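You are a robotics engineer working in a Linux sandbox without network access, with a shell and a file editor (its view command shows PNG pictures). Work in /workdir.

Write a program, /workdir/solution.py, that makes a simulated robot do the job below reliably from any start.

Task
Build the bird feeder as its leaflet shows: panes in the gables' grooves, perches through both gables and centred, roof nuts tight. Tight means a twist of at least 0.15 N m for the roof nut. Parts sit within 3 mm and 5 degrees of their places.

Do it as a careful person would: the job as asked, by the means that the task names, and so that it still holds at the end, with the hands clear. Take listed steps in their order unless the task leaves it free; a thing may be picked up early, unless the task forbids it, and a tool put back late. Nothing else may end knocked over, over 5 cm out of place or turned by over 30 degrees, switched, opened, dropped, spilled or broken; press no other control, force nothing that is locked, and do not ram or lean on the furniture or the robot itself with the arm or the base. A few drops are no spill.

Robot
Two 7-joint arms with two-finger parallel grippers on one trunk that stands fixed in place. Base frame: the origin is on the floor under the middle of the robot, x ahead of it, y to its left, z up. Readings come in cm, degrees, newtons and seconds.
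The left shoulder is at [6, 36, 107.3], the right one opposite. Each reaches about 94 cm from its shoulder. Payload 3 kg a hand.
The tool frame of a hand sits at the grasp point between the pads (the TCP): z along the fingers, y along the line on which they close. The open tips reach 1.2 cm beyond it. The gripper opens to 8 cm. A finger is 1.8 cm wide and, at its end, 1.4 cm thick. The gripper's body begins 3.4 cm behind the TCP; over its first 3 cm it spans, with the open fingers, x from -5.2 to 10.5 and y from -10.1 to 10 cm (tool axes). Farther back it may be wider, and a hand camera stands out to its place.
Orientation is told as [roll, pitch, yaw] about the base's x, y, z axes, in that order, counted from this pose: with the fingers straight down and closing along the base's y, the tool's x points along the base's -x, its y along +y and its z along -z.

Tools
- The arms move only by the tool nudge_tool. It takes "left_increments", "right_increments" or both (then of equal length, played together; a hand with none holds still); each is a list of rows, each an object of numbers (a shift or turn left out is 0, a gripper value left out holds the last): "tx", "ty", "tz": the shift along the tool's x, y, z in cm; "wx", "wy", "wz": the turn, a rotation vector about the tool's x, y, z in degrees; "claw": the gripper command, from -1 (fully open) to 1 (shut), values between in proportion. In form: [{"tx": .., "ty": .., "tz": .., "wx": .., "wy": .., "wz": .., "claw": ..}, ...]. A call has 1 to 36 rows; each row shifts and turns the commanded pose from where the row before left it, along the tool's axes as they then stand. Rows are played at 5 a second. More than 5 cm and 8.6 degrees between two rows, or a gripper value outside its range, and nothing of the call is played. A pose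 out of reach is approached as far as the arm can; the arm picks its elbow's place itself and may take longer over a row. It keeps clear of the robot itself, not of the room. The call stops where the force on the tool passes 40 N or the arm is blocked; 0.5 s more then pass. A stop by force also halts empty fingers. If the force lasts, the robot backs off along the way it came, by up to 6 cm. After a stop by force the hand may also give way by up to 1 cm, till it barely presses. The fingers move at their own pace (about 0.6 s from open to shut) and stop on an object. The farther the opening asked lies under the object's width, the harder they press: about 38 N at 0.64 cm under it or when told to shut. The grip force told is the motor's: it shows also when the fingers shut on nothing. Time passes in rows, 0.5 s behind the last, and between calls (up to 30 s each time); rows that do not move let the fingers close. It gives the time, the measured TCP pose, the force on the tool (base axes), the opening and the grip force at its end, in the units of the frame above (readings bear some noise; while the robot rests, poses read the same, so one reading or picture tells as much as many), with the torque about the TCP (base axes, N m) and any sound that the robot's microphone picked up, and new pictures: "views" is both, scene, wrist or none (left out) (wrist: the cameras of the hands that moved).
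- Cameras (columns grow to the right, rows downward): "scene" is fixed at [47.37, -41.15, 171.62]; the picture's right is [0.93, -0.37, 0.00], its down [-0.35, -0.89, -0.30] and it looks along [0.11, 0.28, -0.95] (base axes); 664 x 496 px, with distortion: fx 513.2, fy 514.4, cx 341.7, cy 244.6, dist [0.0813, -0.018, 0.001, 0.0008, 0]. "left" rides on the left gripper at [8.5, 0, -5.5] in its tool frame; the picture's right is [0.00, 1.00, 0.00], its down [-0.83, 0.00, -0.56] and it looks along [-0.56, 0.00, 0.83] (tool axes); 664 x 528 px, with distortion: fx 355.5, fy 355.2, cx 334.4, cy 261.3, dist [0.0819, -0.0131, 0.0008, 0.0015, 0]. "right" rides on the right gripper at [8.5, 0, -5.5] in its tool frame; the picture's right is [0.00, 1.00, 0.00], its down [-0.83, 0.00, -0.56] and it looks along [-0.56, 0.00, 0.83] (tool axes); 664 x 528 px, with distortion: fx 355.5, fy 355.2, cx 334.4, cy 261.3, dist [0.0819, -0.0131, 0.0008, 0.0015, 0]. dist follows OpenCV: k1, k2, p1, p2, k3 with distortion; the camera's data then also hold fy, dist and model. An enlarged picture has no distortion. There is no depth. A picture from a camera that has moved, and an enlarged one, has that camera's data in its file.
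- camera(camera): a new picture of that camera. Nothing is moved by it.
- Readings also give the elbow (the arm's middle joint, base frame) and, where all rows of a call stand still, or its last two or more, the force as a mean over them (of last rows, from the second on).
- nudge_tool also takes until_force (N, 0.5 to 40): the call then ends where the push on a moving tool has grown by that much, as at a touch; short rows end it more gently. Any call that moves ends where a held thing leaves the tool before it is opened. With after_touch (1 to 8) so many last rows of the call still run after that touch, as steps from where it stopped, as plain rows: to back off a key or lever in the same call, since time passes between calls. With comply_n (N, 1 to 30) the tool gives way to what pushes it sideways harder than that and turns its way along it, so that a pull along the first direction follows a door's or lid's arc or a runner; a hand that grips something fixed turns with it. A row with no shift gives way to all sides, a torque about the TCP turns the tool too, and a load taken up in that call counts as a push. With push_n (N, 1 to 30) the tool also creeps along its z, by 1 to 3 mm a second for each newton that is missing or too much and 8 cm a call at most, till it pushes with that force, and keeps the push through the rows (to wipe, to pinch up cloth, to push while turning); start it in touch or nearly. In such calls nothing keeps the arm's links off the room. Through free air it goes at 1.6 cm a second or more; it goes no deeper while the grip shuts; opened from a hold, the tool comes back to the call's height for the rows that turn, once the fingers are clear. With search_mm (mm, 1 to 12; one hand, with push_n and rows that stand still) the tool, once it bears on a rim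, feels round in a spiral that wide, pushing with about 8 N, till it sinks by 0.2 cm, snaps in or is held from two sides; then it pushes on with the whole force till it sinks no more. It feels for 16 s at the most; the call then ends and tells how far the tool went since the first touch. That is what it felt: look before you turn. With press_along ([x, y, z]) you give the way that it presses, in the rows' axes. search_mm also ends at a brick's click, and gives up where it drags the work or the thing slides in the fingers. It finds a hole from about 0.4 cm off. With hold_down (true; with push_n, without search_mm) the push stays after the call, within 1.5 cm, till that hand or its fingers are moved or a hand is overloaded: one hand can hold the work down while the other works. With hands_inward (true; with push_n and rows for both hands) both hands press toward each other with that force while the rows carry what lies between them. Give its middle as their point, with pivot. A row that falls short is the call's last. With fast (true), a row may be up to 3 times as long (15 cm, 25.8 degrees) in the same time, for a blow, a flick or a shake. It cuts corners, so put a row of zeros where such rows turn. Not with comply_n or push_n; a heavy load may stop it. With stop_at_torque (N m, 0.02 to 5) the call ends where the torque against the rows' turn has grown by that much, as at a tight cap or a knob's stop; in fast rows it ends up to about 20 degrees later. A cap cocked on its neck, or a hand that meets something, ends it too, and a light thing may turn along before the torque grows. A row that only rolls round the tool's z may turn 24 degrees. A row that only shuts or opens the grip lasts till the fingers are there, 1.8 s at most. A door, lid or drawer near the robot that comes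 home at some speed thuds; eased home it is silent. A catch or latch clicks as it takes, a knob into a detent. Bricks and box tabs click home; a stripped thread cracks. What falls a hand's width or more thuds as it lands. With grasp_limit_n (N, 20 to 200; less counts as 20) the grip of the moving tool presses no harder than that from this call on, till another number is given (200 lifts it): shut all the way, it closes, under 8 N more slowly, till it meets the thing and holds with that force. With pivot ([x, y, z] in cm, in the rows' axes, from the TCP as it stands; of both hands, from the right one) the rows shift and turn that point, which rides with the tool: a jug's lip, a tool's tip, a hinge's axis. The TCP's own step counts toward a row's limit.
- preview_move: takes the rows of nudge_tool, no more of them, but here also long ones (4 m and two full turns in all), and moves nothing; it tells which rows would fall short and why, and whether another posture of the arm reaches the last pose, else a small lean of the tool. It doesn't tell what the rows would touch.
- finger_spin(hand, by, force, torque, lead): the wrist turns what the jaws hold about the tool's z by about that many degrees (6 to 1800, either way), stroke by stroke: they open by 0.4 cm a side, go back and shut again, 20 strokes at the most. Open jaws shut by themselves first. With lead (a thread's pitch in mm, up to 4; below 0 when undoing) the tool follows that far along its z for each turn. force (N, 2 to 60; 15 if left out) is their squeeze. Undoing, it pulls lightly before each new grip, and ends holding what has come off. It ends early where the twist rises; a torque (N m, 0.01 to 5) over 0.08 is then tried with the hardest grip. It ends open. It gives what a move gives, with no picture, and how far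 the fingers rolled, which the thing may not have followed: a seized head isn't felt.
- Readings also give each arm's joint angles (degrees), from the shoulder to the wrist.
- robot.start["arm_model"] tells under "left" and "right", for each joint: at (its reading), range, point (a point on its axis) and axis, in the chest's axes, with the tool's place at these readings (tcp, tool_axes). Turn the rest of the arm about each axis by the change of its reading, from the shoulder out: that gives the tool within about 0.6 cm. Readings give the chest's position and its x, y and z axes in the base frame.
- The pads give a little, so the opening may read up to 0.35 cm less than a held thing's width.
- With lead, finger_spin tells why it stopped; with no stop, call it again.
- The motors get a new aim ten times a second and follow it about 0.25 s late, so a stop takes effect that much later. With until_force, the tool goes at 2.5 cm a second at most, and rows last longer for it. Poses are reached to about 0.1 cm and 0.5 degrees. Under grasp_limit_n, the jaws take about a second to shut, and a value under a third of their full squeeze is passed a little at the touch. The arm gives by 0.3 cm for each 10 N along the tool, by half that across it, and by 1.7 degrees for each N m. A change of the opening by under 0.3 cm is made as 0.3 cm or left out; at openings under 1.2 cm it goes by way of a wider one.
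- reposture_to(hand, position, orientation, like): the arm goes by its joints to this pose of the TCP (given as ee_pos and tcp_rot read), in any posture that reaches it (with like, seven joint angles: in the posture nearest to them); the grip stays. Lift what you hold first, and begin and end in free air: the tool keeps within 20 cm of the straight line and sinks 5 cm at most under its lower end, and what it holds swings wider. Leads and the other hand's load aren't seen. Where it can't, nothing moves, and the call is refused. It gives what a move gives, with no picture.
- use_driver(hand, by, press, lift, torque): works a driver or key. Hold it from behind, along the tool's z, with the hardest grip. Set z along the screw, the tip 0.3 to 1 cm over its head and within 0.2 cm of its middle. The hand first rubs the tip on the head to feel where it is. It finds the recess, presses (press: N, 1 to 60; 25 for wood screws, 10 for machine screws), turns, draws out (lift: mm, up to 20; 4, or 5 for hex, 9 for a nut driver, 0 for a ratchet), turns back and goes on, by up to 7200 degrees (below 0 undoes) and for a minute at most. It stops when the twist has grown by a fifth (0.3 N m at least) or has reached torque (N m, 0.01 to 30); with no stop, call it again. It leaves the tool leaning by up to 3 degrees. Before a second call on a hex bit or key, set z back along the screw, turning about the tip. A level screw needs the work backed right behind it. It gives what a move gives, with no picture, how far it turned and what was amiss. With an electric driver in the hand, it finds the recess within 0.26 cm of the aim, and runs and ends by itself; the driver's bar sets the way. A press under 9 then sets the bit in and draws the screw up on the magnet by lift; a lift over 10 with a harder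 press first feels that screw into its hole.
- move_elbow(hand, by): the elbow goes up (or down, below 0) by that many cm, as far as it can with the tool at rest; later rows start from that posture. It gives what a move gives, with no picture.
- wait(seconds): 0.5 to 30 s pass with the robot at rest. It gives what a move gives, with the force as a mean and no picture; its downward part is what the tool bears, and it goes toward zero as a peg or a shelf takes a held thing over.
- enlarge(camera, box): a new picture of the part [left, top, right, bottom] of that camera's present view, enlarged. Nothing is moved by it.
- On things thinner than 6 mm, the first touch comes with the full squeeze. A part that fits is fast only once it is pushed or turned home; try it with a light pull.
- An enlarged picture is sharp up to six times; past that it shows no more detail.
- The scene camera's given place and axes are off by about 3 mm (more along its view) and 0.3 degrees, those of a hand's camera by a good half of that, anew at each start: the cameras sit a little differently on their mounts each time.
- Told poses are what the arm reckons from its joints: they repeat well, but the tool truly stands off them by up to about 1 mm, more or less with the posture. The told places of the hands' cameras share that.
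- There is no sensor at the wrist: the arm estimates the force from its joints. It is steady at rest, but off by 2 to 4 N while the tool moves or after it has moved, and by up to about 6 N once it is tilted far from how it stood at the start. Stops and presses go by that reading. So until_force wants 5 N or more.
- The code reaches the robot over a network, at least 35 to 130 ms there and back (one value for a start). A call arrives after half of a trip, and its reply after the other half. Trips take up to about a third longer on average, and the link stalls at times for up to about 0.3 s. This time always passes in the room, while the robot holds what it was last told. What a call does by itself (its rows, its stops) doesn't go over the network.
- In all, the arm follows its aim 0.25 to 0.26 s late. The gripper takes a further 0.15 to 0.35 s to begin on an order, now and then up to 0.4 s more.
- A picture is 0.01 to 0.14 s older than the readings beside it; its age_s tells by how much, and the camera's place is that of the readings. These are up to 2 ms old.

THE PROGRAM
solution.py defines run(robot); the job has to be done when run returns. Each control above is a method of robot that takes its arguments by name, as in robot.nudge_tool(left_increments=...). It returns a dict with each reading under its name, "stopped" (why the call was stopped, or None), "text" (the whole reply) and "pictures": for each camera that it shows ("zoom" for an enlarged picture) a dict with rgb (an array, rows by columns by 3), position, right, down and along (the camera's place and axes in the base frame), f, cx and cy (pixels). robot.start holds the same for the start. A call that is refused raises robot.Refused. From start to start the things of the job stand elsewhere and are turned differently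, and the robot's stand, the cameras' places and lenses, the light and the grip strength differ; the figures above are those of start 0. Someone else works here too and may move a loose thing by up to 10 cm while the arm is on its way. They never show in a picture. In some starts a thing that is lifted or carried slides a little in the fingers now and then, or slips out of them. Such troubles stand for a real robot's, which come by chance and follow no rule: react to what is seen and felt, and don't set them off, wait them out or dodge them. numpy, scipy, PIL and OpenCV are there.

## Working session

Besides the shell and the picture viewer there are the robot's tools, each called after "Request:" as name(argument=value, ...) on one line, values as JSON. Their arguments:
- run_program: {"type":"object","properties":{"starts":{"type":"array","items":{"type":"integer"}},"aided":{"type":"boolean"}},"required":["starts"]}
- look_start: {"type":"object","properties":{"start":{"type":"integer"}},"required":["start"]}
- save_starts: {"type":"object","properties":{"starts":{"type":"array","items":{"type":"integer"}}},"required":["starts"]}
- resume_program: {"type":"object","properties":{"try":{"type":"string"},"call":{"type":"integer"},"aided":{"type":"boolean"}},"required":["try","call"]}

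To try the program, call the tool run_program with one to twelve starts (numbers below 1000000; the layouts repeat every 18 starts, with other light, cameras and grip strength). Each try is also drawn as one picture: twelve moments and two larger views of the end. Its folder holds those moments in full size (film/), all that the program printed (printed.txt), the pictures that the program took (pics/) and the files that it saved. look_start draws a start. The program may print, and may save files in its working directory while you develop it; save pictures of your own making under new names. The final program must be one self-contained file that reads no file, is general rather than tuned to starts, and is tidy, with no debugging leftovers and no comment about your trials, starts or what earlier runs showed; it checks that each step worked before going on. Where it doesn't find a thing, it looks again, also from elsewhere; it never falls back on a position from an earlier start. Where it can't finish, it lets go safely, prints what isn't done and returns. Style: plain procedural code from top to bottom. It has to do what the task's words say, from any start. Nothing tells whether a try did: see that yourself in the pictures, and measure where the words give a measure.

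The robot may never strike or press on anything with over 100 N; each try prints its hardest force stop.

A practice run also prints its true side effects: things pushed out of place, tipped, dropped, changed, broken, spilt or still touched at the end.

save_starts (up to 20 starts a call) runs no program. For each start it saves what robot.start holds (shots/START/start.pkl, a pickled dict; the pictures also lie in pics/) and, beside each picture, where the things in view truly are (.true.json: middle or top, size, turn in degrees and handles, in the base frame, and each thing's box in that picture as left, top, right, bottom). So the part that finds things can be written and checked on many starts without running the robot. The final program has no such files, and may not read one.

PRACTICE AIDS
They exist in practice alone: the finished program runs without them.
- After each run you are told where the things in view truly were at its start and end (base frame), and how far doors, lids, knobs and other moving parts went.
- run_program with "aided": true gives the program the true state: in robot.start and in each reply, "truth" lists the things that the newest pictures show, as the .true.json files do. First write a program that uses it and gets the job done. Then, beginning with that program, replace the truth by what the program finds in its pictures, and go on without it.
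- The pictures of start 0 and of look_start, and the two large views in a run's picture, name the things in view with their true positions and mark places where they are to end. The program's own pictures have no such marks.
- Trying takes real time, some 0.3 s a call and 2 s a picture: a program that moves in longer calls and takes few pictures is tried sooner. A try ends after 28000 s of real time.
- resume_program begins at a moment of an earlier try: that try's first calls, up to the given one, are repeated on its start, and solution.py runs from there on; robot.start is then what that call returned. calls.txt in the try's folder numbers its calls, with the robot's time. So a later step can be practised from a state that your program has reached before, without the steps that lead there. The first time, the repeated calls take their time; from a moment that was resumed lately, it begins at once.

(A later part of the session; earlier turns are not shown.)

```bash
cd /workdir && sed -n 820,1190p p/40_job.py
```

```text
    """How far a part lies off its seat, in the seat's axes, as both hands' cameras see it from the sides."""
    pictures = [side_view(hand, feeder()) for hand in sorted(HANDS, key=lambda h: reading(h, 'ee_pos')[2])]
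    others = [other for other in feeder() if other != name]
    WORLD.update(fit(pictures, [(feeder(), WORLD['floor'], (0.5, 0.5, 0.06, 0.1, 0.1, 6))])[0])
    pictures = [aligned(picture, feeder()) for picture in pictures]
    spreads = IN_EARS if kind_of(name) == 'perch' else IN_SEAT
    poses, found, _ = surest_fit(pictures, name, WORLD[name], spreads, (others, WORLD['floor'], np.divide(ON_TABLE, 4)))
    if found['floor'] < 0.35:
        raise Trouble('the feeder is not where it was')
    offset = inv(poses['floor'] @ SEATED[name]) @ poses[name]
    if found[name] < (0.55 if kind_of(name) == 'perch' else 0.35) or abs(offset[0, 3]) > 0.8:
        SEATED.pop(name)
        lose(name)
        raise Trouble(f'the {kind_of(name)} is not seen in its seat')
    return offset


def centre_perch(name, pose):
    """Takes a perch that lies at this pose in one gable or both by its near end and slides it to the middle."""
    home, out = WORLD['floor'] @ frame(SEATED[name][:3, 3]), way_out(name)
    grip = frame((-9.4, 0, 0), (0, -48, 0)) @ DOWN @ HALF_TURN
    offset = inv(home) @ pose
    askew = np.degrees(np.cross((1, 0, 0), offset[:3, 0] * np.sign(offset[0, 0])))
    if offset[0, 3] > 1.5:
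        raise Trouble('the perch cannot be drawn back')
    goal, start = home @ grip, home @ frame(offset[:3, 3], askew) @ grip
    hand = min(HANDS, key=lambda hand: abs(posture(hand, start)[0] - 55))   # a folded arm cannot point ahead
    park(OTHER[hand])
    park(hand)
    raise_elbow(hand)
    travel(hand, shifted(start, 5 * out), opening=0.9 + SLACK)
    glide(hand, start, 0.8, until_force=9)
    if shut_on(hand, 0.9):
        goal = goal @ inv(start) @ tool(hand)
        if offset[0, 3] < -3:
            glide(hand, shifted(goal, -offset[0, 3] * out), 0.3)
        glide(hand, goal, 0.3, until_force=12)
    let_go(hand)
    glide(hand, shifted(tool(hand), 6 * out))


def seat_around(name):
    """The seat in one of whose holes a loose perch still lies, if there is one."""
    for seat, *_ in part_of(name)['seats'] if kind_of(name) == 'perch' else ():
        holes = carry(inv(WORLD[name]) @ WORLD['floor'] @ seat, np.array([(-6.8, 0, 0), (6.8, 0, 0)]))
        if np.all(np.abs(holes) < (9.7, 0.5, 0.5), axis=1).any():
            return raised(seat, -part_of(name)['sinks'])
    return None


def roll(hand, angle, step=22, **options):
    """Turns the hand about its fingers, clockwise as seen from above; tells whether it was stopped."""
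    count = int(abs(angle) / step) + 1
    rows = [{'wz': float(angle / count)}] * count
    return bool(call('nudge_tool', **{f'{hand}_increments': rows}, **options)['stopped'])


def grip_anew(hand, pose):
    """Opens the fingers a little, turns back to the pose and shuts them on the nut again."""
    HELD.pop(hand, None)
    set_opening(hand, 3)
    roll(hand, wrap(lean_and_yaw(tool(hand))[1] - lean_and_yaw(pose)[1]))
    play(hand, [pose] * 2)
    if not shut_on(hand, 2.2):
        raise Trouble('the nut is not on its rod')


def upright(pose):
    """The tool's pose with the fingers straight down."""
    return frame(pose[:3, 3], (0, 0, lean_and_yaw(pose)[1])) @ DOWN


def screw_on(hand, seat):
    """Runs the nut down most of its thread in strokes that keep the fingers off the hanger's loop."""
    play(hand, [before_seat(hand, seat, -depth) for depth in np.arange(0.28, 0.56, 0.04)], until_force=5)
    top = upright(before_seat(hand, seat, -THREAD_START))
    for stroke in range(19):
        if stroke:
            grip_anew(hand, raised(top, -PITCH * stroke * STROKE / 360))
        roll(hand, STROKE, stop_at_torque=0.45)


def dragged(hand, name):
    """Whether the nut in the fingers has taken the feeder round with it."""
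    picture = snapshot(hand, corners_of(feeder()), STEADY)
    poses, _, _ = fit([picture], [(feeder(), WORLD[name], (0.1, 0.1, 0.04, 0.1, 0.1, 10))])
    turned = yaw_of(inv(WORLD['floor']) @ poses['floor']) < -4
    if turned:
        WORLD.update(poses)
    return turned


def tighten(name):
    """Turns a nut until trial twists keep meeting the tight torque, or it drags the feeder, which takes more."""
    grip, _, width = PARTS['nut']['grips'][0]
    hand = nearest_hand(WORLD[name] @ grip @ frame(turn=[(0, 0, 0), (0, 0, STROKE)]))
    park(OTHER[hand])
    travel(hand, raised(WORLD[name] @ grip, 5), opening=width + SLACK)
    if not refine(hand, feeder()):
        raise Trouble('the feeder is not where it was')
    pose, met, tight = upright(WORLD[name] @ grip), [], False
    if glide(hand, pose, 0.8, until_force=9):
        raise Trouble('the hand met something on its way to the nut')
    while not tight and len(met) < 20:
        grip_anew(hand, pose)
        met.append(roll(hand, 10, 8, stop_at_torque=TIGHT + 0.02))
        tight = dragged(hand, name)
        for _ in range(1 if met[-1] else 6):
            if not tight:
                roll(hand, 16, 9, stop_at_torque=0.45)
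                tight = dragged(hand, name)
        tight = tight or sum(met[-5:]) > 3
    let_go(hand)
    glide(hand, raised(tool(hand), 5), 1.5)
    if not tight:
        raise Trouble('the nut does not get tight')


def insert(hand, seat):
    """Brings the held part into its seat and lets go of it."""
    name = HELD[hand][0]
    part = part_of(name)
    if kind_of(name) == 'perch':        # it lines up beyond the table's edge, so it comes by way of the feeder's side
        beside = before_seat(hand, shifted(seat, (0, 0.7 * seat[1, 3], 0)), 3)
        travel(hand, raised(beside, max(height_needed(hand, [beside]) - beside[2, 3], 0)), exactly=False)
    for _ in range(4):
        line_up(hand, seat)
        left = slide_home(hand, seat)
        expect_held(hand)
        if left < 0.17:
            break
        glide(hand, before_seat(hand, seat, part['entry'] + 1.2), 0.8)
    else:
        raise Trouble(f'the {kind_of(name)} does not go in')
    if kind_of(name) == 'nut':
        screw_on(hand, seat)
    let_go(hand)
    SEATED[name] = raised(seat, -part.get('sinks', 0))
    WORLD[name] = WORLD['floor'] @ SEATED[name]
    if kind_of(name) == 'perch':
        glide(hand, shifted(tool(hand), 3 * way_out(name)), 0.8)
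        centre_perch(name, shifted(WORLD[name], part['short'] * way_out(name)))
    else:
        glide(hand, within_reach(hand, raised(tool(hand), max(TABLE + 21 - reading(hand, 'ee_pos')[2], 4))), 1.5)


def plan_seat(name, ways):
    """The best of the ways to take a part for one of its free seats, with that seat; or None."""
    part = part_of(name)
    free = [seat for variants in part['seats'] for seat in variants
            if all(apart(seat, other)[0] > 2 or kind_of(taken) != kind_of(name) for taken, other in SEATED.items())]
    goals = [WORLD['floor'] @ seat for seat in free]
    choice = plan(name, ways, goals, way_out(name) * max(part['entry'], 12), part['short'])
    return choice and dict(choice, seat=free[choice['goal']])


def next_grip(name, giver, held, gap):
    """How the other hand could take a held part over: with a grip for its seat, or else by one of its ends."""
    fingers, body = carry(held, hand_points(gap, 1)), shape_of(name)['cloud']

    def possible(options):
        ways = []
        for turn, grip, cost, width in options:
            pose, opening = turn @ grip, width + SLACK
            if abs(pose[:3, 2] @ held[:3, 2]) < 0.65 and clearance(pose, opening, body, -8 * pose[:3, 2]) > 0.3:
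                room = clearance(pose, opening, fingers, -12 * pose[:3, 2])
                if room > 1.5:
                    ways.append({'hand': OTHER[giver], 'take': pose, 'grip': grip, 'width': width,
                                 'cost': cost + 4 * (3 - room)})
        return ways

    part, middle = part_of(name), shape_of(name)['middle']
    ends = [(frame(), jaws, abs(point[2] - middle[2]), width) for axis, width, point in part['pinches']
            for jaws in around(axis, point, 90) if axis == 1 and jaws[0, 2] * point[0] < -4]
    choice = plan_seat(name, possible([(turn, *grip) for grip in part['grips'] for turn in turns_of(name)]))
    return choice or min(possible(ends), key=lambda way: way['cost'], default=None)


def cost_with_hand_over(name, way):
    """The cost of a way to take a part, with that of passing it on to a grip for its seat."""
    onward = next_grip(name, way['hand'], way['grip'], way['width'])
    return way['cost'] + (10 if not onward else 0 if 'seat' in onward else 2)


def meeting(giver, take):
    """The pose of a part, low over a free stretch of the table, at which both hands are at ease with it."""
    name = HELD[giver][0]
    tools = {giver: inv(HELD[giver][1]), OTHER[giver]: take}
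    between = Rotation.align_vectors([(0, 1, 0)], [tools['right'][:3, 2] - tools['left'][:3, 2]])[0]
    turns = np.array([frame(turn=(roll, 0, yaw)) @ frame(turn=(0, pitch, 0))
                      for roll in (0, -15, 15) for yaw in (0, -25, 25) for pitch in range(0, 360, 15)])
    turns = turns @ frame(turn=between.as_rotvec(degrees=True)) @ frame(-shape_of(name)['middle'])
    cells = GRID[::6, ::6][STATE['rim'][::6, ::6] > 9]
    poses = (frame(cells + (0, 0, 24))[:, None] @ turns).reshape(-1, 4, 4)
    points = obstacles([name])
    room = least(room_map(points[points[:, 2] > TABLE + 3.5]), frame(cells), np.zeros((1, 3)))
    cost = np.repeat(np.maximum(12 - room, 0), len(turns)) / 2 + np.abs(poses[:, 1, 3]) / 7.5
    for hand, grip in tools.items():
        fingers = (poses @ grip)[:, :3, 2]
        cost += strain(hand, poses @ grip) + strain(hand, poses @ grip @ frame((0, 0, -12)))
        cost += 20 * np.maximum(fingers[:, 2] + 0.7, 0) + 20 * np.maximum(fingers[:, 0], 0)
    pose = poses[np.argmin(cost)]
    stands = [(hand, pose @ grip @ frame((0, 0, -back))) for hand, grip in tools.items() for back in (0, 6, 12)]
    return raised(pose, 2 + max(height_needed(hand, [stand]) - stand[2, 3] for hand, stand in stands))


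def look_at_held(hand):
    """Finds how a part that was pinched hangs in the fingers; gives by how much that differs from the thought."""
    name, thought = HELD[hand]
    surroundings = (corners_of([name])[:, None] + block(-1, 1, -1, 1, -1, 1)).reshape(-1, 3)
    pictures = [with_colours(snapshot(camera, surroundings)) for camera in HANDS]
    shifts, turns = RANDOM.normal(size=(2, 3000, 3))
    guesses = tool(hand) @ frame(shifts * (0.5, 0.2, 0.4), turns * (8, 20, 6)) @ thought
    WORLD.pop(name)
    WORLD[name], share = ranked_fits(name, pictures, [tool(hand) @ thought] + improved(name, pictures, guesses))[0]
    if share < 0.5:
        raise Trouble(f'the {kind_of(name)} is not seen in the hand')
    HELD[hand] = name, inv(tool(hand)) @ WORLD[name]
    return apart(inv(thought), inv(HELD[hand][1]))


def errand_of(choice):
    """What is to be done with a part once it has been taken in this way."""
    return insert if 'seat' in choice else hand_over, choice['hand'], choice.get('seat')


def hand_over(giver, _):
    """Passes the held part to the other hand in the air, or else lays it down to be taken anew."""
    (name, grip), taker = HELD[giver], OTHER[giver]
    choice = next_grip(name, giver, inv(grip), reading(giver, 'finger_gap'))
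    if not choice:
        lay_down(giver)
        raise Trouble(f'the {kind_of(name)} cannot be handed over')
    travel(giver, meeting(giver, choice['take']) @ inv(HELD[giver][1]))
    travel(taker, WORLD[name] @ choice['take'] @ frame((0, 0, -12)), opening=choice['width'] + SLACK)
    expect_held(giver)
    distance, angle = look_at_held(giver)
    if distance > 0.7 or angle > 8:
        raise Trouble(f'the {kind_of(name)} hangs askew in the fingers')
    goal = WORLD[name] @ choice['take']
    stopped = glide(taker, goal @ frame((0, 0, -3.5))) or glide(taker, goal, 0.5, until_force=9)
    if stopped or apart(tool(taker), goal)[0] > 0.35 or not shut_on(taker, choice['width']):
        set_opening(taker, choice['width'] + SLACK)
        glide(taker, goal @ frame((0, 0, -12)))
        raise Trouble(f'the {taker} hand did not get hold of the {kind_of(name)}')
    let_go(giver)
    HELD[taker] = name, inv(choice['grip'])
    STATE['errand'] = errand_of(choice)
    glide(giver, tool(giver) @ frame((0, 0, -12)))
    expect_held(taker)


def fetch(name):
    """Brings a part to a free seat; one that lies badly is first freed, set up or passed between the hands."""
    choice = plan_seat(name, usual_ways(name))
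    at_least = AS_IT_LIES if kind_of(name) == 'nut' else UPRIGHT
    if not choice and name in SMALL + ['ramp'] and move_aside(name, WORLD['floor'], at_least):
        raise Trouble(f'the {kind_of(name)} had to be set up first')
    if not choice:
        ways = other_ways(name) if kind_of(name) != 'nut' else []
        choice = plan_seat(name, [way for way in ways if way['cost'] < ways[0]['cost'] + 3])
        choice = choice or min(ways, key=lambda way: cost_with_hand_over(name, way), default=None)
        if (not ways or ways[0]['cost'] > 9) and drag(name):
            raise Trouble(f'the {kind_of(name)} had to be drawn out first')
    if not choice:
        raise Trouble(f'the {kind_of(name)} cannot be taken from where it lies')
    STATE['errand'] = errand_of(choice)
    take(name, choice)
    finish_errand()


def check_seat(name):
    """Looks whether a part sits in its place; a perch that does not is centred, another part is to be taken out."""
    offset = off_seat(name)
    distance, angle = apart(frame(), offset)
    if distance < (0.17 if kind_of(name) == 'perch' else 0.25) and (angle < 4 or kind_of(name) in ('perch', 'nut')):
        return
    if kind_of(name) == 'perch':
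        centre_perch(name, WORLD[name] @ frame((offset[0, 3], 0, 0)))
    elif kind_of(name) != 'nut':
        STORED[name] = 'floor', SEATED.pop(name) @ offset
    raise Trouble(f'the {kind_of(name)} is {distance * 10:.0f} mm and {angle:.0f} degrees off its place')


def install(name):
    """Does the leaflet's step for one part, as far as it is not done yet, and checks it."""
    if name not in SEATED and seat_around(name) is not None:
        SEATED[name] = seat_around(name)
        pose, WORLD[name] = WORLD[name], WORLD['floor'] @ SEATED[name]
        if apart(pose, WORLD[name])[0] < 0.17:
            return
        centre_perch(name, pose)
    if name not in SEATED:
        for small in loose(name):
            if on_top(small):
                clear_away(small, WORLD['floor'])
            elif 'ramp' in SEATED and not fit_for_later(small, WORLD[small], WORLD['floor']):
                move_aside(small, WORLD['floor'], FOR_GOOD)
        fetch(name)
    if kind_of(name) == 'nut':
        tighten(name)
    check_seat(name)


def recover():
    """Opens the hands that hold nothing; one that has lost its part also backs away from it."""
    for hand in HANDS:
        slipped = hand in HELD and not holding(hand)
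        if slipped:
            name = HELD.pop(hand)[0]
            lose(name)
            WORLD[name] = STATE['taken from']
        if hand not in HELD and reading(hand, 'finger_gap') < 7:
            set_opening(hand, min(reading(hand, 'finger_gap') + 1.2, 8))
        if slipped:
            glide(hand, within_reach(hand, tool(hand) @ frame((0, 0, -7))))


def do(step, *arguments):
    """Does a step after a look over the table; after trouble it looks again and tries once more."""
    for tries_left in range(TRIES - 1, -1, -1):
        try:
            survey(arguments)
            finish_errand()
            return step(*arguments)
        except STATE['setbacks'] as trouble:
            print(f'{trouble}' + '; trying again' * bool(tries_left))
            recover()
    raise Trouble('giving up')


def calibrate_both():
    for hand in HANDS:
        if hand not in MOUNT:
            calibrate(hand)


def withdraw():
    """Puts down what is still in a hand, if possible in its holder, and takes both hands away."""
    for hand, (name, _) in list(HELD.items()):
        holder, place = first_places().get(name, (None, None))
        with contextlib.suppress(*STATE['setbacks']):
            lay_down(hand, WORLD[holder] @ place @ turns_of(name) if holder else ())
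    for hand in HANDS:
        with contextlib.suppress(*STATE['setbacks']):
            park(hand)


def assemble(steps):
    """Does the steps in their order; gives those that are left undone."""
    for index, name in enumerate(steps):
        try:
            do(install, name)
        except STATE['setbacks']:
            return list(dict.fromkeys(steps[index:]))
    return []


def run(robot):
    STATE.update(robot=robot, reading=dict(robot.start))
    STATE['setbacks'] = Trouble, robot.Refused, ValueError, LookupError     # the last two: a search that finds nothing
    STATE['clutter'] = np.array([(x, y, 91) for x in range(46, 92, 2) for y in range(-70, 30, 2)])
    STORED.update(first_places())
    try:
        do(set_up_floor)
        do(calibrate_both)
        left_over = assemble(STEPS + LAST_CHECKS)
    except STATE['setbacks']:
        left_over = STEPS
    withdraw()
    print('Not done: ' + ', '.join(left_over) if left_over else 'The feeder is built.')
```

```bash
cd /workdir && cat t37.py && cat off.py && cat ed.py && ls runs/054_start127 | head -80 && cat p/30_motion.py
```

```text
from off import *
import glob,sys,re
def colours(path):
    name,pics,guesses,W,T=pickle.load(open(path,'rb'))
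    WORLD.clear();WORLD.update(W);TINT.clear();TINT.update(T)
    for p in pics: p['smooth']=cv2.GaussianBlur(p['rgb'].astype(np.float32),(0,0),0.9)
    pics=[with_colours(p) for p in pics]
    pose=guesses[0]
    poses,found,sways=fit(pics,[([name],middle_of(name,pose),(0.2,0.2,0.2,2,2,2))],{**WORLD,name:pose})
    cloud=cloud_of(name,poses[name]);out=[];hs=[]
    for p in pics:
        v=dict(p,pose=p['pose']@sways[p['station']]);s=spots_of(v,cloud[in_sight(v,cloud,poses,name)])
        out.append(lookup(colour_map(p,name),s));hs.append(lookup(p['hue'],s))
    hs=np.vstack(hs)
    return name,round(found[name],2),round(np.concatenate(out).mean(),2),np.percentile(hs,[25,50,75],axis=0).T.ravel()
for f in sorted(glob.glob('runs/05[2-4]*/log.txt')):
    L=open(f).read().split('\n')
    for i,l in enumerate(L):
        if 'FIND' in l and 'best' in L[i-1] and ('start124' not in f):
            b=re.search(r'best\d+',L[i-1])[0]
            print(f[5:17],b,'None' in l.split('->')[1],*colours(f[:-7]+b+'.pkl'))
# offline helper: load a state checkpoint into core
import pickle, numpy as np, importlib, core
from core import *
np.set_printoptions(precision=2, suppress=True, linewidth=200)
def load(path):
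    d=pickle.load(open(path,'rb')); st=pickle.load(open('/workdir/shots/0/start.pkl','rb'))
    STATE.clear();STATE.update(d['STATE'],reading=st)
    for k in ('MOUNT','WORLD','SEATED','HELD','STORED','TINT','GAPS','LOST','BEFORE'):
        getattr(core,k).clear(); getattr(core,k).update(d.get(k,{}))
    return d
def load_fit(path):
    pics,bodies,start=pickle.load(open(path,'rb'))
    for p in pics: p['smooth']=cv2.GaussianBlur(p['rgb'].astype(np.float32),(0,0),0.9)
    return pics,bodies,start
def load_drop(path):
    d=load(path)
    for k in ('before','after'):
        for p in d[k]: p['smooth']=cv2.GaussianBlur(p['rgb'].astype(np.float32),(0,0),0.9)
        d[k]=[with_colours(dict(p,hand=p['station'][0])) for p in d[k]]
    return d
G,V,M,J,T=('p/10_geometry.py','p/20_vision.py','p/30_motion.py','p/40_job.py','p/tail.py')
def sub(path, old, new, count=1):
    s=open(path).read(); assert s.count(old)>=1, old; open(path,'w').write(s.replace(old,new,count))
def between(path, a, b, new):
    s=open(path).read(); i=s.index(a); j=s.index(b,i) if b else len(s); open(path,'w').write(s[:i]+new+s[j:])
best002.jpg
best002.pkl
best003.jpg
best003.pkl
best004.jpg
best004.pkl
best016.jpg
best016.pkl
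best017.jpg
best017.pkl
best018.jpg
best018.pkl
best019.jpg
best019.pkl
best020.jpg
best020.pkl
best021.jpg
best021.pkl
best022.jpg
best022.pkl
best027.jpg
best027.pkl
best028.jpg
best028.pkl
best029.jpg
best029.pkl
best030.jpg
best030.pkl
best031.jpg
best031.pkl
best032.jpg
best032.pkl
best033.jpg
best033.pkl
best034.jpg
best034.pkl
best035.jpg
best035.pkl
best108.jpg
best108.pkl
best109.jpg
best109.pkl
best110.jpg
best110.pkl
best112.jpg
best112.pkl
best113.jpg
best113.pkl
best114.jpg
best114.pkl
best139.jpg
best139.pkl
best140.jpg
best140.pkl
best141.jpg
best141.pkl
calls.txt
film
film.png
find132_nut2.pkl
find135_nut2.pkl
find147_nut2.pkl
find179_nut2.pkl
find189_nut2.pkl
find202_nut2.pkl
find29_bar.pkl
find4_bar.pkl
find555_bar.pkl
find578_bar.pkl
find788_nut2.pkl
fit001.jpg
fit001.pkl
fit005.jpg
fit005.pkl
fit006.jpg
fit006.pkl
fit007.jpg
fit007.pkl
fit008.jpg
fit008.pkl

# ---------------------------------------------------------------- moving

def reading(hand, what):
    return STATE['reading'][f'{hand}_{what}']


def tool(hand):
    """The pose of a hand's tool frame."""
    pose = frame(reading(hand, 'ee_pos'))
    pose[:3, :3] = Rotation.from_euler('xyz', reading(hand, 'tcp_rot'), degrees=True).as_matrix()
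    return pose @ DOWN


def call(control, **arguments):
    """Works a control of the robot, and notes its readings and where the held things are then."""
    reply = getattr(STATE['robot'], control)(**arguments)
    STATE['reading'].update(reply)
    for hand, (name, grip) in HELD.items():
        WORLD[name] = tool(hand) @ grip
    return reply


def shoulder(hand):
    return np.array([6, 36 * SIDE[hand], 0]) + STATE['reading']['chest position']


def arm(hand, poses):
    """With the elbow up: the places of flange and wrist, the way from wrist to flange, and the forearm's way."""
    fingers = poses[..., :3, 2]
    flange = poses[..., :3, 3] - 21.04 * fingers - shoulder(hand)
    forearm = unit(flange)
    for _ in range(4):
        out = unit(forearm - fingers * np.sum(forearm * fingers, axis=-1, keepdims=True))
        wrist = flange - 8.8 * out
        stretch = norm(wrist)
        bend = np.arccos(np.clip((stretch ** 2 + 39.28 ** 2 - 32.66 ** 2) / (2 * 39.28 * stretch), -1, 1))
        slope = np.arcsin(wrist[..., 2] / stretch) - bend - np.radians(12.1)
        forearm = unit(wrist * (1, 1, 0)) * np.cos(slope)[..., None] + np.multiply.outer(np.sin(slope), (0, 0, 1))
    return flange, wrist, out, forearm


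def posture(hand, poses):
    """The wrist's distance from the shoulder, its bearing, and the last joint's angle."""
    _, wrist, out, _ = arm(hand, poses)
    twist = np.degrees(np.arctan2(-np.sum(out * poses[..., :3, 1], axis=-1), -np.sum(out * poses[..., :3, 0], axis=-1)))
    return norm(wrist), np.degrees(np.arctan2(wrist[..., 1], wrist[..., 0])), wrap(SIDE[hand] * twist + 45) - 45


def arm_balls(hand, poses):
    """The middles of balls of ARM_RADIUS that hold the wrist and the forearm."""
    flange, wrist, out, forearm = arm(hand, poses)
    across = np.cross(out, poses[..., :3, 2])
    balls = [flange, wrist + 7 * across, wrist - 7 * across] + [wrist - back * forearm for back in (0, 10, 20)]
    return shoulder(hand) + np.stack(balls, axis=-2)


def arm_room(hand, pose, points):
    """The least room between the arm and the points."""
    return norm(points[points[:, 2] > TABLE + 1, None] - arm_balls(hand, pose)).min(initial=99) - ARM_RADIUS


def strain(hand, poses):
    """Zero where the arm reaches a pose with ease, growing toward its limits, infinite beyond them."""
    stretch, _, twist = posture(hand, poses)
    twist = np.abs(twist + 45)
    cost = np.maximum(stretch - 68.5, 0) ** 2 + np.maximum(twist - 145, 0) / 4
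    return np.where((stretch < 71.3) & (stretch > 24) & (twist < 161), cost, np.inf)


def detour(hand, poses):
    """A small cost for working far from the hand's own side."""
    return np.abs(poses[..., 1, 3] - 36 * SIDE[hand]) / 40


def nearest_hand(poses):
    return min(HANDS, key=lambda hand: min(np.max(strain(hand, poses)), 99) + detour(hand, poses[0]))


def within_reach(hand, pose):
    """The pose, drawn in toward the shoulder as far as the arm needs it."""
    excess = max(posture(hand, pose)[0] - 71.3, 0)
    return shifted(pose, 1.1 * excess * unit((shoulder(hand) - pose[:3, 3]) * (1, 1, 0)))


def lean_and_yaw(pose):
    """A pose of the tool as a lean of the fingers (a rotation vector) and a turn about the vertical."""
    axis = np.cross((0, 0, -1), pose[:3, 2])
    lean = unit(axis) * np.degrees(np.arctan2(norm(axis), -pose[2, 2]))
    return lean, yaw_of(frame(turn=-lean) @ pose @ DOWN)


def way(hand, start, goal, step=4.5):
    """Poses on a straight line that set off and arrive gently; the wrist turns the way it has room for."""
    (lean, yaw), (goal_lean, goal_yaw) = lean_and_yaw(start), lean_and_yaw(goal)
    turn = wrap(goal_yaw - yaw)
    if abs(turn) > 15:
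        _, bearing, twist = posture(hand, np.array([start, goal]))
        expected = SIDE[hand] * (twist[1] - reading(hand, 'joint angles')[6]) + bearing[1] - bearing[0]
        turn = expected + wrap(turn - expected)
    angle = np.hypot(turn, norm(goal_lean - lean))
    count = int(1.3 * max(apart(start, goal)[0] / step, angle / 8)) + 2
    speed = np.minimum(np.minimum(np.arange(count), np.arange(count)[::-1]) + 0.5, count / 4.5)
    part = (np.cumsum(speed) / speed.sum())[:, None]
    return list(frame(start[:3, 3] + part * (goal[:3, 3] - start[:3, 3]), lean + part * (goal_lean - lean))
                @ frame(turn=(yaw + part * turn) * (0, 0, 1)) @ DOWN)


def play(hand, poses, opening=None, **options):
    """Takes the hand through the poses; tells whether it was stopped on the way."""
    rows = []
    for before, after in zip([tool(hand)] + poses, poses):
        step = inv(before) @ after
        values = map(float, np.concatenate([step[:3, 3], rotation_of(step)]))
        rows.append(dict(zip(('tx', 'ty', 'tz', 'wx', 'wy', 'wz'), values)))
    if opening is not None and hand not in HELD:
        rows[0]['claw'] = 1 - opening / 4
    for first in range(0, len(rows), 36):
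        stopped = call('nudge_tool', **{f'{hand}_increments': rows[first:first + 36]}, **options)['stopped']
        if stopped and 'left the tool' in stopped:
            GAPS[hand] = (0, 0)
        if stopped:
            return True
    return False


def glide(hand, goal, step=2.0, **options):
    """Straight to the goal; tells whether the hand was stopped on the way."""
    return play(hand, way(hand, tool(hand), goal, step) + [goal], **options)


def set_opening(hand, opening):
    call('nudge_tool', **{f'{hand}_increments': [{'claw': 1 - opening / 4}]})


def settle(hand, goal, back=(0, 0, 0.4), tolerance=0.045):
    """Brings the hand exactly to a pose close by; a step back and in again overcomes the joints' friction."""
    for _ in range(3):
        distance, angle = apart(tool(hand), goal)
        if distance < tolerance and angle < 0.25:
            return
        aside = shifted(goal, back) @ frame(turn=(0, 0, 1.5 * (angle >= 0.25)))
        play(hand, way(hand, tool(hand), aside, 1) + [goal] * 3)


def obstacles(leave_out=(), poses=None):
    """Points all over everything that stands on the table."""
    poses = WORLD if poses is None else poses
    clouds = [cloud_of(name, pose) for name, pose in poses.items() if name not in leave_out]
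    return np.vstack([STATE['clutter']] + clouds)


def clearance(pose, opening, points, approach=(0, 0, 12)):
    """The least room between the hand and the points while it comes in to a pose from the given offset."""
    room, points, back = 3.0, carry(inv(pose), points), np.array(approach) @ pose[:3, :3]
    for part in (0, 0.1, 0.3, 0.5, 0.75, 1):
        local = points - part * back
        local = local[np.all((local > (-8, -13, -26)) & (local < (14, 13, 4)), axis=1)]
        for box in hand_boxes(opening):
            room = np.maximum(box[::2] - local, local - box[1::2]).max(axis=1).min(initial=room)
            if room < 0.1:
                return room
    return room


def over_table(poses, opening):
    """For many poses, whether the hand stays over the table top; its fingertips may just touch it."""
    heights = carry(poses, np.vstack([block(*box) for box in hand_boxes(opening)]))[..., 2] - TABLE
    return (heights[..., :16].min(axis=-1) > -0.1) & (heights[..., 16:].min(axis=-1) > 0.25)


def height_needed(hand, poses):
    """The height of the TCP from which the hand and its load pass over everything along the poses."""
    name, grip = HELD.get(hand, (None, None))
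    points = obstacles(feeder() if name == 'floor' else [name])
    heights = np.full(GRID.shape[:2], TABLE, np.float32)
    cells = np.clip(np.rint((points[:, :2] - GRID[0, 0, :2]) / CELL).astype(int), 0, np.array(heights.shape) - 1)
    np.maximum.at(heights, tuple(cells.T), points[:, 2])
    heights = cv2.dilate(heights, cv2.getStructuringElement(cv2.MORPH_ELLIPSE, (7, 7)))
    body = HAND_POINTS if name is None else np.vstack([HAND_POINTS, cloud_of(name, grip)])
    underside = ARM_RADIUS * unit(np.vstack([ring((0, 0, -1), 2, 1.2, 8)[:, :3], (0, 0, -1)]))
    limbs = (arm_balls(hand, np.array(poses))[:, :, None] + underside).reshape(len(poses), -1, 3)
    body = np.concatenate([carry(np.array(poses), body), limbs], axis=1)
    below = lookup(heights, ((body[..., :2] - GRID[0, 0, :2]) / CELL)[..., ::-1])
    return np.max(below - body[..., 2] + np.array(poses)[:, 2:3, 3]) + 1.5


def travel(hand, goal, opening=None, exactly=True):
    """Up, over everything and down to the goal."""
    start, step = tool(hand), 3.0 if hand in HELD else 4.5
    height = height_needed(hand, [start] + way(hand, start, goal, 2))
    above = [within_reach(hand, raised(pose, max(height - pose[2, 3], 0))) for pose in (start, goal)]
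    corners = [start, *above, goal]
    poses = []
    for a, b in zip(corners, corners[1:]):
        if max(apart(a, b)) > 0.01:
            poses += way(hand, a, b, step)
    poses = [within_reach(hand, pose) for pose in poses] + [goal] * 2
    if play(hand, poses, opening):
        raise Trouble(f'the {hand} hand was stopped on its way')
    distance, angle = apart(tool(hand), goal)
    if exactly and (distance > 0.6 or angle > 2.5):
        raise Trouble(f'the {hand} hand did not get to its goal')


def raise_elbow(hand):
    """Brings an elbow that has wandered back over its arm; the hand has to be high in free air."""
    if abs(reading(hand, 'joint angles')[2]) > 30:
        with contextlib.suppress(STATE['robot'].Refused):
            call('reposture_to', hand=hand, position=reading(hand, 'ee_pos'), orientation=reading(hand, 'tcp_rot'),
                 like=[0, 10, 0, 100, 0, 65, 0])


def park(hand):
    """Takes a hand out of the other's way."""
    home = frame((44, 36 if hand == 'left' else -56, 106), (0, 0, -30 * SIDE[hand])) @ DOWN
    if apart(tool(hand), home)[0] > 3:
        travel(hand, home, opening=8, exactly=False)


# ---------------------------------------------------------------- looking

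def camera_pose(hand):
    return tool(hand) @ frame(CAMERA_AT, (0, -CAMERA_TILT, 0)) @ frame(turn=(0, 0, 90))


def snapshot(hand, points=None, sway=(0.1, 0.12)):
    """A picture of the hand's camera without distortion, enlarged to what shows the points."""
    lens = STATE['robot'].start['pictures'][hand]
    size = np.array(lens['rgb'].shape[1::-1])
    corner, span = np.zeros(2), size
    if points is not None:
        spots = np.clip(pixels(lens, carry(inv(camera_pose(hand)), points)), 0, size)
        span = size * np.clip(np.max((np.ptp(spots, axis=0) * 1.08 + 24) / size), 1 / 4, 1)
        corner = np.clip((spots.min(axis=0) + spots.max(axis=0) - span) / 2, 0, size - span)
    picture = dict(call('enlarge', camera=hand, box=[int(v) for v in (*corner, *(corner + span))])['pictures']['zoom'])
    pose, axes = camera_pose(hand), np.column_stack([picture['right'], picture['down'], picture['along']])
    pose[:3, :3] = Rotation.from_matrix(axes).as_matrix()
    pose = pose @ MOUNT.get(hand, np.eye(4))
    boxes = {h: [block(*box) for box in hand_boxes(reading(h, 'finger_gap'))[:5 if h == hand else None]] for h in HANDS}
    return dict(picture, pose=pose, hand=hand, station=(hand, STATE['reading']['t']),
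                sway=sway if hand in MOUNT else (0.15, 0.2),
                smooth=cv2.GaussianBlur(picture['rgb'].astype(np.float32), (0, 0), 0.9),
                blinds=[(tool(h), [faces(box) for box in boxes[h]], 0.06) for h in HANDS],
                fingers=[carry(inv(pose) @ tool(hand), box) for box in boxes[hand][:4]])


def corners_of(names):
    return np.vstack([carry(WORLD[name], shape_of(name)['corners']) for name in names])


def viewpoint(target, bearing, elevation, distance):
    """The tool's pose from which its camera, at that bearing and elevation from the target, looks at it."""
    pose = frame(target, (0, 0, bearing + 180)) @ frame(turn=(0, elevation - 90, 0)) @ frame((0, 0, distance))
    return pose @ frame(turn=(0, CAMERA_TILT, 0)) @ DOWN @ frame(-CAMERA_AT)
```

```bash
cd /workdir && grep -n "def hand_boxes" -A14 p/10_geometry.py && cat p/tail.py | head -150 && grep -n "40 N\|stopped" runs/054_start134/log.txt | head
```

```text
307:def hand_boxes(opening):
308-    """The hand as boxes (x0, x1, y0, y1, z0, z1) in the tool frame: fingers, body, wrist, then the camera."""
309-    y = opening / 2
310-    return np.array([(-0.9, 0.9, y, y + 1.45, -0.9, 1.2), (-0.9, 0.9, -y - 1.45, -y, -0.9, 1.2),
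311-                     (-1.1, 1.1, y + 0.5, y + 2.7, -3.4, -0.9), (-1.1, 1.1, -y - 2.7, -y - 0.5, -3.4, -0.9),
312-                     (-1.8, 1.8, -9.75, 9.75, -3.9, -3.4), (-1.9, 1.9, -10.3, 10.3, -5.5, -3.9),
313-                     (-2.3, 2.3, -10.3, 10.3, -7.5, -5.5), (-3.2, 3.2, -10.3, 10.3, -15, -7.5),
314-                     (-4.5, 4.5, -3.2, 3.2, -24, -10.3), (-5.2, -2.9, -1.6, 1.6, -8.2, -4.6),
315-                     (3, 7.6, -0.5, 0.5, -9.5, -6.6), (7.5, 10.7, -1.2, 1.2, -8.4, -5)])
316-
317-
318-ARM_RADIUS = 6.5
319-CAMERA_AT = np.array([8.5, 0, -5.5])
320-CAMERA_TILT = 34.2
321-


# ======== development only ========
import sys as _sys, pickle as _pk, time as _time, traceback as _tb
np.set_printoptions(precision=2, suppress=True, linewidth=220)
_N = {'fit': 0, 'call': 0}
_BRIEF = []
import builtins as _bi
def print(*a, **k):
    line = ' '.join(map(str, a))
    if 'stopped on its way' not in line and any(w in line for w in ('!', 'FIND', 'EXC', 'trying', 'giving', 'tight', 'cpu', 'not done', 'Not done')) and len(line) < 600: _bi.print(line[:200])
    with open('log.txt', 'a') as f: f.write(line + '\n')
def _t(): return f"[{STATE['reading']['t']:.0f}s c{_N['call']}]"
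def _p(T): return f"{T[:3,3]} {rotation_of(T)}"
def _wrap(name, after=None, before=None):
    f = globals()[name]
    def g(*a, **k):
        c = before(*a, **k) if before else None
        r = f(*a, **k)
        if after: after(r, c, *a, **k)
        return r
    globals()[name] = g
def _overlay(pic, names, poses, sways):
    im = np.zeros((528, 664, 3), np.uint8); h, w = pic['rgb'].shape[:2]; im[:h, :w] = pic['rgb'][:528, :664, ::-1]
    v = dict(pic, pose=pic['pose'] @ sways[pic['station']])
    for n in names:
        m = match_edges(v, n, poses, .08)
        if m:
            for u, ok in zip(project(v, m['edges'], inv(v['pose']) @ poses[n])[0], m['hit']):
                cv2.circle(im, (int(round(u[0])), int(round(u[1]))), 1, (0, 255, 0) if ok else (0, 0, 255), -1)
    return im
def _fit_after(r, c, pictures, bodies, start=None, reaches=None):
    poses, found, sways = r; st = WORLD if start is None else start
    if start is not None and 'hue' in pictures[0] and _N.get('quiet', 1): return
    _N['fit'] += 1
    print(_t(), f"  fit{_N['fit']}", ' | '.join(f"{b[0][0]} q{found[b[0][0]]:.2f} d{_p(inv(b[1]) @ poses[b[0][0]] @ inv(st[b[0][0]]) @ b[1])}" for b in bodies),
          'sway', *[f"{np.linalg.norm(s[:3,3]):.2f}/{np.linalg.norm(rotation_of(s)):.2f}" for s in sways.values()])
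    cv2.imwrite(f"fit{_N['fit']:03d}.jpg", np.hstack([_overlay(p, [n for b in bodies for n in b[0]], poses, sways) for p in pictures]))
    _pk.dump(([{k: v for k, v in p.items() if k not in ('smooth', 'hue', 'light')} for p in pictures], bodies, dict(st)), open(f"fit{_N['fit']:03d}.pkl", 'wb'))
def _call_after(r, c, control, **k):
    _N['call'] += 1
    _N['grip'] = max(_N.get('grip', 0), reading('left', 'grasp_force'), reading('right', 'grasp_force'))
    if 'truth' in r: _N['truth'] = r['truth']
    heard = [l for l in r['text'].split('\n') if 'heard' in l or 'short' in l or 'slip' in l]
    if k.get('stop_at_torque') and not heard:
        h = 'left' if 'left_increments' in k else 'right'
        _N['spin'] = _N.get('spin', '') + (('T' if r['stopped'] else '.') if k['stop_at_torque'] < 0.3 else ('S' if r['stopped'] else '-'))
    elif r.get('stopped') and k.get('until_force') == 9:
        h = 'left' if 'left_increments' in k else 'right'; g = [m[-1] for m in MISSED.values() if m]
        print(_t(), '  ! touch', reading(h, 'ee_pos'), 'F', reading(h, 'force'), 'M', reading(h, 'wrist_torque'), [(inv(x) @ tool(h))[:3, 3] for x in g])
    elif (r.get('stopped') and not k.get('until_force')) or heard and r.get('stopped'): print(_t(), '  !', str(r.get('stopped'))[:62], [h[-90:] for h in heard] or '', *[(reading(h, 'ee_pos'), reading(h, 'finger_gap'), HELD.get(h, '-')[0]) for h in HANDS if f'{h}_increments' in k])
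def _mark(label):
    def b(*a, **k):
        print(_t(), label, *[x for x in a if isinstance(x, str)])
    return b
def _dump(tag):
    _pk.dump(dict(STATE={k: v for k, v in STATE.items() if k not in ('robot', 'reading', 'errand', 'setbacks')}, MOUNT=MOUNT, TINT=TINT, SHARES=SHARES, GAPS=GAPS, LOST=LOST, BEFORE={k: {a: b for a, b in v.items() if a not in ('smooth', 'changed')} for k, v in BEFORE.items() if tag.startswith('slip')}, WORLD=WORLD, SEATED=SEATED, HELD=HELD, STORED=STORED, call=_N['call'], step=_N.get('step', tag)), open(f"state_{tag.replace(' ','')}.pkl", 'wb'))
_wrap('raise_elbow', lambda r, c, h: abs(c[2]) > 30 and print(_t(), '  elbow', h, np.round(c), np.round(reading(h, 'joint angles'))), lambda h: reading(h, 'joint angles'))
_wrap('choose_site', None, lambda: _dump('site'))
def _checkpoint(step, *a):
    a = a or (step.__name__,)
    print(_t(), '==', *a); _N['step'] = a[0]
    _N.setdefault('done', []).append(a[0])
    if _N['done'].count(a[0]) == 1: _dump(a[0])
_wrap('fit', _fit_after); _wrap('call', _call_after)
def _find_after(r, c, g, pics):
    n = next(iter(g))
    if 1:
        print(_t(), 'FIND' if c is not None or not r or _N['call'] > 12 else 'first', n, None if c is None else c[:2, 3], '->', (WORLD[n][:2, 3], round(yaw_of(WORLD[n]))) if r else None)
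        if c is not None or not r or _N['call'] > 12 or n == 'bar': _pk.dump(([{k: v for k, v in p.items() if k not in ('smooth', 'hue', 'light')} for p in pics], g, dict(WORLD), c, {k: v for k, v in STATE.items() if k not in ('robot', 'reading', 'errand', 'setbacks')}), open(f"find{_N['call']}_{n.replace(' ', '')}.pkl", 'wb'))
_wrap('find', _find_after, lambda g, p: WORLD.get(next(iter(g))))
def _still_after(r, c, g, *a):
    if 'top' in STATE: _N.setdefault('shares', {}).setdefault(kind_of(next(iter(g))), []).append(round(float(r[0]), 2))
_wrap('try_pose', _still_after)
_wrap('likely_poses', lambda r, c, g, p: print(_t(), '  cand', next(iter(g)), [(round(float(k), 2), q[:2, 3]) for k, q in r]))
_travel = travel
def travel(hand, goal, *a, **k):
    try: _travel(hand, goal, *a, **k)
    finally:
        d = apart(tool(hand), goal)
        if (d[0] > .6 or d[1] > 2.5) and (hand not in HELD or holding(hand)): print(_t(), '  ! off goal', hand, goal[:3, 3], *map(np.round, lean_and_yaw(goal)), 'by', np.array(d), 'joints', np.round(reading(hand, 'joint angles')), 'pred', np.round(posture(hand, goal))); print(STATE['reading']['text'][:500].replace('\n', ' ').ljust(600))
_wrap('choose_site', lambda r, c: print(_t(), 'site', _p(r)))
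_wrap('calibrate', lambda r, c, h: print(_t(), 'mount', h, _p(MOUNT[h])))
_wrap('shut_on', lambda r, c, h, *a: r or print(_t(), '  ! shut', reading(h, 'finger_gap'), GAPS[h]))
_wrap('take', lambda r, c, n, ch: print(_t(), '  took', n, 'gap', reading(ch['hand'], 'finger_gap'), reading(ch['hand'], 'grasp_force')),
      lambda n, ch: print(_t(), 'take', n, ch['hand'], f"cost {ch['cost']:.1f}", 'grip', ch['grip'][:3, 3], 'lean/yaw', *[np.round(x) for x in lean_and_yaw(WORLD[n] @ ch['take'])], 'stretch/q7', np.round(posture(ch['hand'], WORLD[n] @ ch['take']), 1)[[0, 2]]))
_wrap('put_down', lambda r, c, h, p: print(_t(), '  put', _p(p)))
_wrap('slide_home', lambda r, c, h, s: print(_t(), f'  slid: left {r:.2f}', 'F', reading(h, 'force'), 'off', (inv(WORLD['floor'] @ s) @ WORLD[HELD[h][0]])[:3, 3], 'q', np.round(reading(h, 'joint angles')), f"pred {posture(h, tool(h))[2]:.0f}"))
_wrap('off_seat', lambda r, c, n: print(_t(), '  seat', n, _p(r)))
_wrap('do', None, _checkpoint)
_wrap('dragged', lambda r, c, *a: _N.update(spin=_N.get('spin', '') + ('D%d' % (c - yaw_of(WORLD['floor'])) if r else '')), lambda *a: yaw_of(WORLD['floor']))
_wrap('tighten', lambda r, c, n: print(_t(), '  tight', _N.pop('spin').lstrip('-'), _N.get('grip')))
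_run = run
def run(robot):
    t0 = _time.process_time()
    try:
        _run(robot) if not _RESUME else _resume(robot)
    except Exception:
        print('EXC', [f'{f.name}:{f.lineno}' for f in _tb.extract_tb(_sys.exc_info()[2]) if f.name != 'g'], repr(_sys.exc_info()[1]))
    print('shares', _N.get('shares'))
    print('cpu', round(_time.process_time() - t0), 'end', _t())
def _resume(robot):
    d = _pk.loads(_RESUME)
    STATE.update(d['STATE'], robot=robot, reading=dict(d['start'], **robot.start)); _N['call'] = d['call']
    robot.start.setdefault('pictures', {}).update(d['start']['pictures'])
    for k in ('MOUNT', 'WORLD', 'SEATED', 'HELD', 'STORED', 'TINT', 'GAPS', 'LOST', 'BEFORE', 'MISSED', 'SHARES'): globals()[k].update(d.get(k, {}))
    STATE['setbacks'] = Trouble, robot.Refused, ValueError, LookupError
    STATE.setdefault('back', GRID[STATE['top'], 0].max())
    try: print('Not done', assemble(_STEPS or (STEPS[STEPS.index(d['step']):] + LAST_CHECKS)[:_COUNT]))
    finally: withdraw()
_RESUME = None
_COUNT = 99
_STEPS = None
_DROP = {}
_play = play
def play(hand, poses, opening=None, **options):
    name = HELD.get(hand, (None,))[0]
    if name in _DROP and _sys._getframe(1).f_code.co_name == 'travel':
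        k = max(1, min(int(_DROP.pop(name) * min(len(poses) - 6, 27)), len(poses) - 4)); rows = []
        for before, after in zip([tool(hand)] + poses, poses[:k + 3]):
            step = inv(before) @ after
            rows.append(dict(zip(('tx', 'ty', 'tz', 'wx', 'wy', 'wz'), map(float, np.concatenate([step[:3, 3], rotation_of(step)])))))
        rows[k]['claw'] = max(-1, 1 - (reading(hand, 'finger_gap') + 1.2) / 4)
        call('nudge_tool', **{f'{hand}_increments': rows}); call('wait', seconds=0.5)
        print(_t(), '! DROP', name, 'row', k, 'of', len(poses), 'at', reading(hand, 'ee_pos'))
        set_opening(hand, 0); GAPS[hand] = (0, 0)
        return True
    return _play(hand, poses, opening, **options)
def _slim(pics): return [{k: v for k, v in p.items() if k not in ('smooth', 'hue', 'light')} for p in pics]

def _recover_after(r, c):
    if isinstance(_sys.exc_info()[1], (ValueError, LookupError)): print('EXC', [f'{f.name}:{f.lineno}' for f in _tb.extract_tb(_sys.exc_info()[2]) if f.name != 'g'], repr(_sys.exc_info()[1]))
    if set(LOST) - c: _dump(f"slip{_N['call']}")
_wrap('recover', _recover_after, lambda: set(LOST))
def _best_after(r, c, name, pictures, guesses):
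    if not r: return
    _N['fit'] += 1; pose, share = r[0]; tag = f"best{_N['fit']:03d}"
    print(_t(), ' ', tag, name, f'share {share:.2f}', middle_of(name, pose)[:3, 3], 'z', pose[:3, 2], 'y', pose[:3, 1], f'low {lowest(name, pose):.2f}', 'others', np.array([s for _, s in r[1:]]))
    cv2.imwrite(tag + '.jpg', np.hstack([_overlay(p, [name], {**WORLD, name: pose}, {p['station']: np.eye(4)}) for p in pictures]))
    _pk.dump((name, _slim(pictures), np.array(guesses), dict(WORLD), TINT), open(tag + '.pkl', 'wb'))
_wrap('ranked_fits', _best_after)
_wrap('next_grip', lambda r, c, *a: r and HELD and print(_t(), '  next grip', r['hand'], 'seat' in r, r['take'][:3, 3], r['take'][:3, 2], f"cost {r['cost']:.1f}"))
_wrap('meeting', lambda r, c, h, t: print(_t(), '  meeting', r[:3, 3], [(np.round(lean_and_yaw(p)[0]), round(lean_and_yaw(p)[1]), np.round(posture(x, p))) for x, p in ((h, r @ inv(HELD[h][1])), (OTHER[h], r @ t))]))
_wrap('look_at_held', lambda r, c, h: print(_t(), '  held off', np.array(r), 'gap', reading(h, 'finger_gap')))
_wrap('drag', lambda r, c, n: print(_t(), '! dragged', r, n, WORLD[n][:3, 3] - c[:3, 3]), lambda n: WORLD[n])
_wrap('other_ways', lambda r, c, n: print(_t(), '  other ways', n, len(r), f'{_time.process_time() - c:.1f}s'), lambda n: _time.process_time())

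_wrap('centre_perch', None, lambda n, p: print(_t(), '  centre', n, _p(inv(WORLD[n]) @ p)))
_wrap('pushes_feeder', lambda r, c, *a: r and print(_t(), '! pushes feeder'))
23:[58s c14]   ! stopped in row 1 (right hand): the force on the tool passed it  ([55.69, -19.73, 75.45], 1.52, '-')
55:[296s c105]   ! stopped in row 4 (right hand): the held thing left the tool; t  ([62.86, -4.1, 85.43], 0.0, 'nut 1')
56:the right hand was stopped on its way; trying again
66:[394s c131]   ! stopped in row 24 (left hand): the held thing left the tool; t ['heard: thud'] ([58.01, -18.46, 95.6], 0.0, 'fence 1')
67:the left hand was stopped on its way; trying again
81:[483s c153]   ! stopped in row 15 (right hand): the held thing left the tool;  ['heard: thud'] ([60.93, -22.65, 92.18], 0.0, 'fence 1')
82:the right hand was stopped on its way; trying again
92:[566s c173]   ! stopped in row 4 (right hand): the force on the tool passed it  ([61.63, -26.02, 75.26], 4.4, '-')
```

```bash
cd /workdir && for s in 127 134 135; do echo == $s; grep -n -B6 -A3 "force on the tool" runs/054_start$s/log.txt | cut -c1-260; done
```

```text
== 127
16-[5s c4]   cand nut 2 [(0.59, array([ 77. , -21.5]))]
17-[5s c4] first nut 2 None -> (array([ 76.86, -21.38]), 163)
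18-[5s c4] site [ 58. -14.  74.] [0. 0. 0.]
19-[5s c4]   other ways bar 28 4.2s
20-[5s c4] take bar right cost 4.4 grip [-0.25  0.    1.35] lean/yaw [14. -5.  0.] 71.0 stretch/q7 [  46.9 -105.9]
21-[42s c7]   fit1 bar q1.00 d[ 0.14 -0.15  0.  ] [ 0.01 -0.01 -0.04] sway 0.09/0.06
22:[53s c13]   ! stopped in row 1 (right hand): the force on the tool passed it  ([53.68, -11.59, 75.41], 1.6, '-')
23-the bar is not in the hand; trying again
24-[69s c21]   cand bar [(0.88, array([ 53.5, -11.5])), (0.87, array([ 54., -10.])), (0.84, array([ 53., -13.])), (0.8, array([54.5, -8.5]))]
25-[69s c21]   best002 bar share 0.94 [ 53.69 -11.19  76.01] z [-0.08  0.03  1.  ] y [ 0.94 -0.33  0.08] low -0.06 others [0.94 0.93 0.94 0.93 0.92 0.93 0.91 0.73 0.6  0.54 0.49 0.5  0.48]
== 134
17-[8s c5] first nut 2 None -> (array([ 78.27, -22.67]), 139)
18-[8s c5]   other ways ramp 2 5.9s
19-[8s c5] site [ 58. -14.  74.] [0. 0. 0.]
20-[8s c5]   other ways bar 30 3.5s
21-[8s c5] take bar right cost 4.6 grip [0.25 0.   1.35] lean/yaw [13. -7.  0.] -116.0 stretch/q7 [46.2 67.7]
22-[47s c8]   fit1 bar q1.00 d[-0.04  0.23 -0.  ] [-0.01  0.   -0.06] sway 0.06/0.01
23:[58s c14]   ! stopped in row 1 (right hand): the force on the tool passed it  ([55.69, -19.73, 75.45], 1.52, '-')
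24-[60s c15]   took bar gap 1.48 24.8
25-[71s c20]   fit2 bar q1.00 d[-0.05 -0.04 -0.  ] [-0.01  0.    0.15] sway 0.06/0.03
26-[71s c20]   put [ 64. -50.  74.] [ -0.  -0. -90.]
--
86-[523s c167]   best024 fence 1 share 0.86 [ 61.69 -25.89  74.3 ] z [0.09 1.   0.02] y [ 0.   -0.02  1.  ] low -0.06 others [0.86 0.86 0.86]
87-[523s c167] FIND fence 1 [ 56.11 -29.23] -> (array([ 61.55, -27.54]), 175)
88-[523s c167]   other ways nut 1 4 4.4s
89-[523s c167]   other ways fence 1 6 6.0s
90-[523s c167] take fence 1 right cost 2.4 grip [0.   0.84 1.64] lean/yaw [0. 0. 0.] -5.0 stretch/q7 [49.1 15.1]
91-[558s c169]   fit25 fence 1 q0.93 d[-0.04 -0.05  0.03] [ 0.    0.02 -0.06] sway 0.01/0.00
92:[566s c173]   ! stopped in row 4 (right hand): the force on the tool passed it  ([61.63, -26.02, 75.26], 4.4, '-')
93-[572s c176]   took fence 1 gap 3.1 25.2
94-[572s c176]   next grip left False [-4.6   0.    1.64] [1. 0. 0.] cost 5.4
95-[572s c176]   meeting [78.64 -9.   89.13] [(array([45.,  0.,  0.]), 90, array([  64.,   12., -111.])), (array([-45.,   0.,   0.]), 180, array([  68.,  -24., -187.]))]
== 135
34-[148s c52] mount right [0.15 0.   0.24] [ 0.09 -0.17  0.24]
35-[148s c52] == ramp
36-[164s c55]   elbow left [-22.  28.  62.  85. -17.  91.  40.] [25. 16.  0. 85.  5. 90. 25.]
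37-[171s c58]   elbow right [-119.   -9.  115.  101.    7.   87.   -6.] [ -4.   4.   4. 101.  -0.  86.   0.]
38-[171s c59] take ramp right cost 5.5 grip [-1.45  0.    1.4 ] lean/yaw [-0. -0. -0.] 88.0 stretch/q7 [ 50.5 -90.1]
39-[182s c62]   fit7 ramp q1.00 d[-0.11  0.04  0.03] [ 0.02  0.01 -0.05] sway 0.01/0.01
40:[192s c68]   ! stopped in row 1 (right hand): the force on the tool passed it  ([63.56, -38.09, 75.34], 4.25, '-')
41-[192s c68]   ! shut 4.25 (3.15, 3.65)
42-the ramp is not in the hand; trying again
43-[203s c74]   cand ramp [(0.91, array([ 65., -31.])), (0.85, array([ 65. , -32.5])), (0.83, array([ 65. , -29.5])), (0.8, array([ 65., -34.]))]
```

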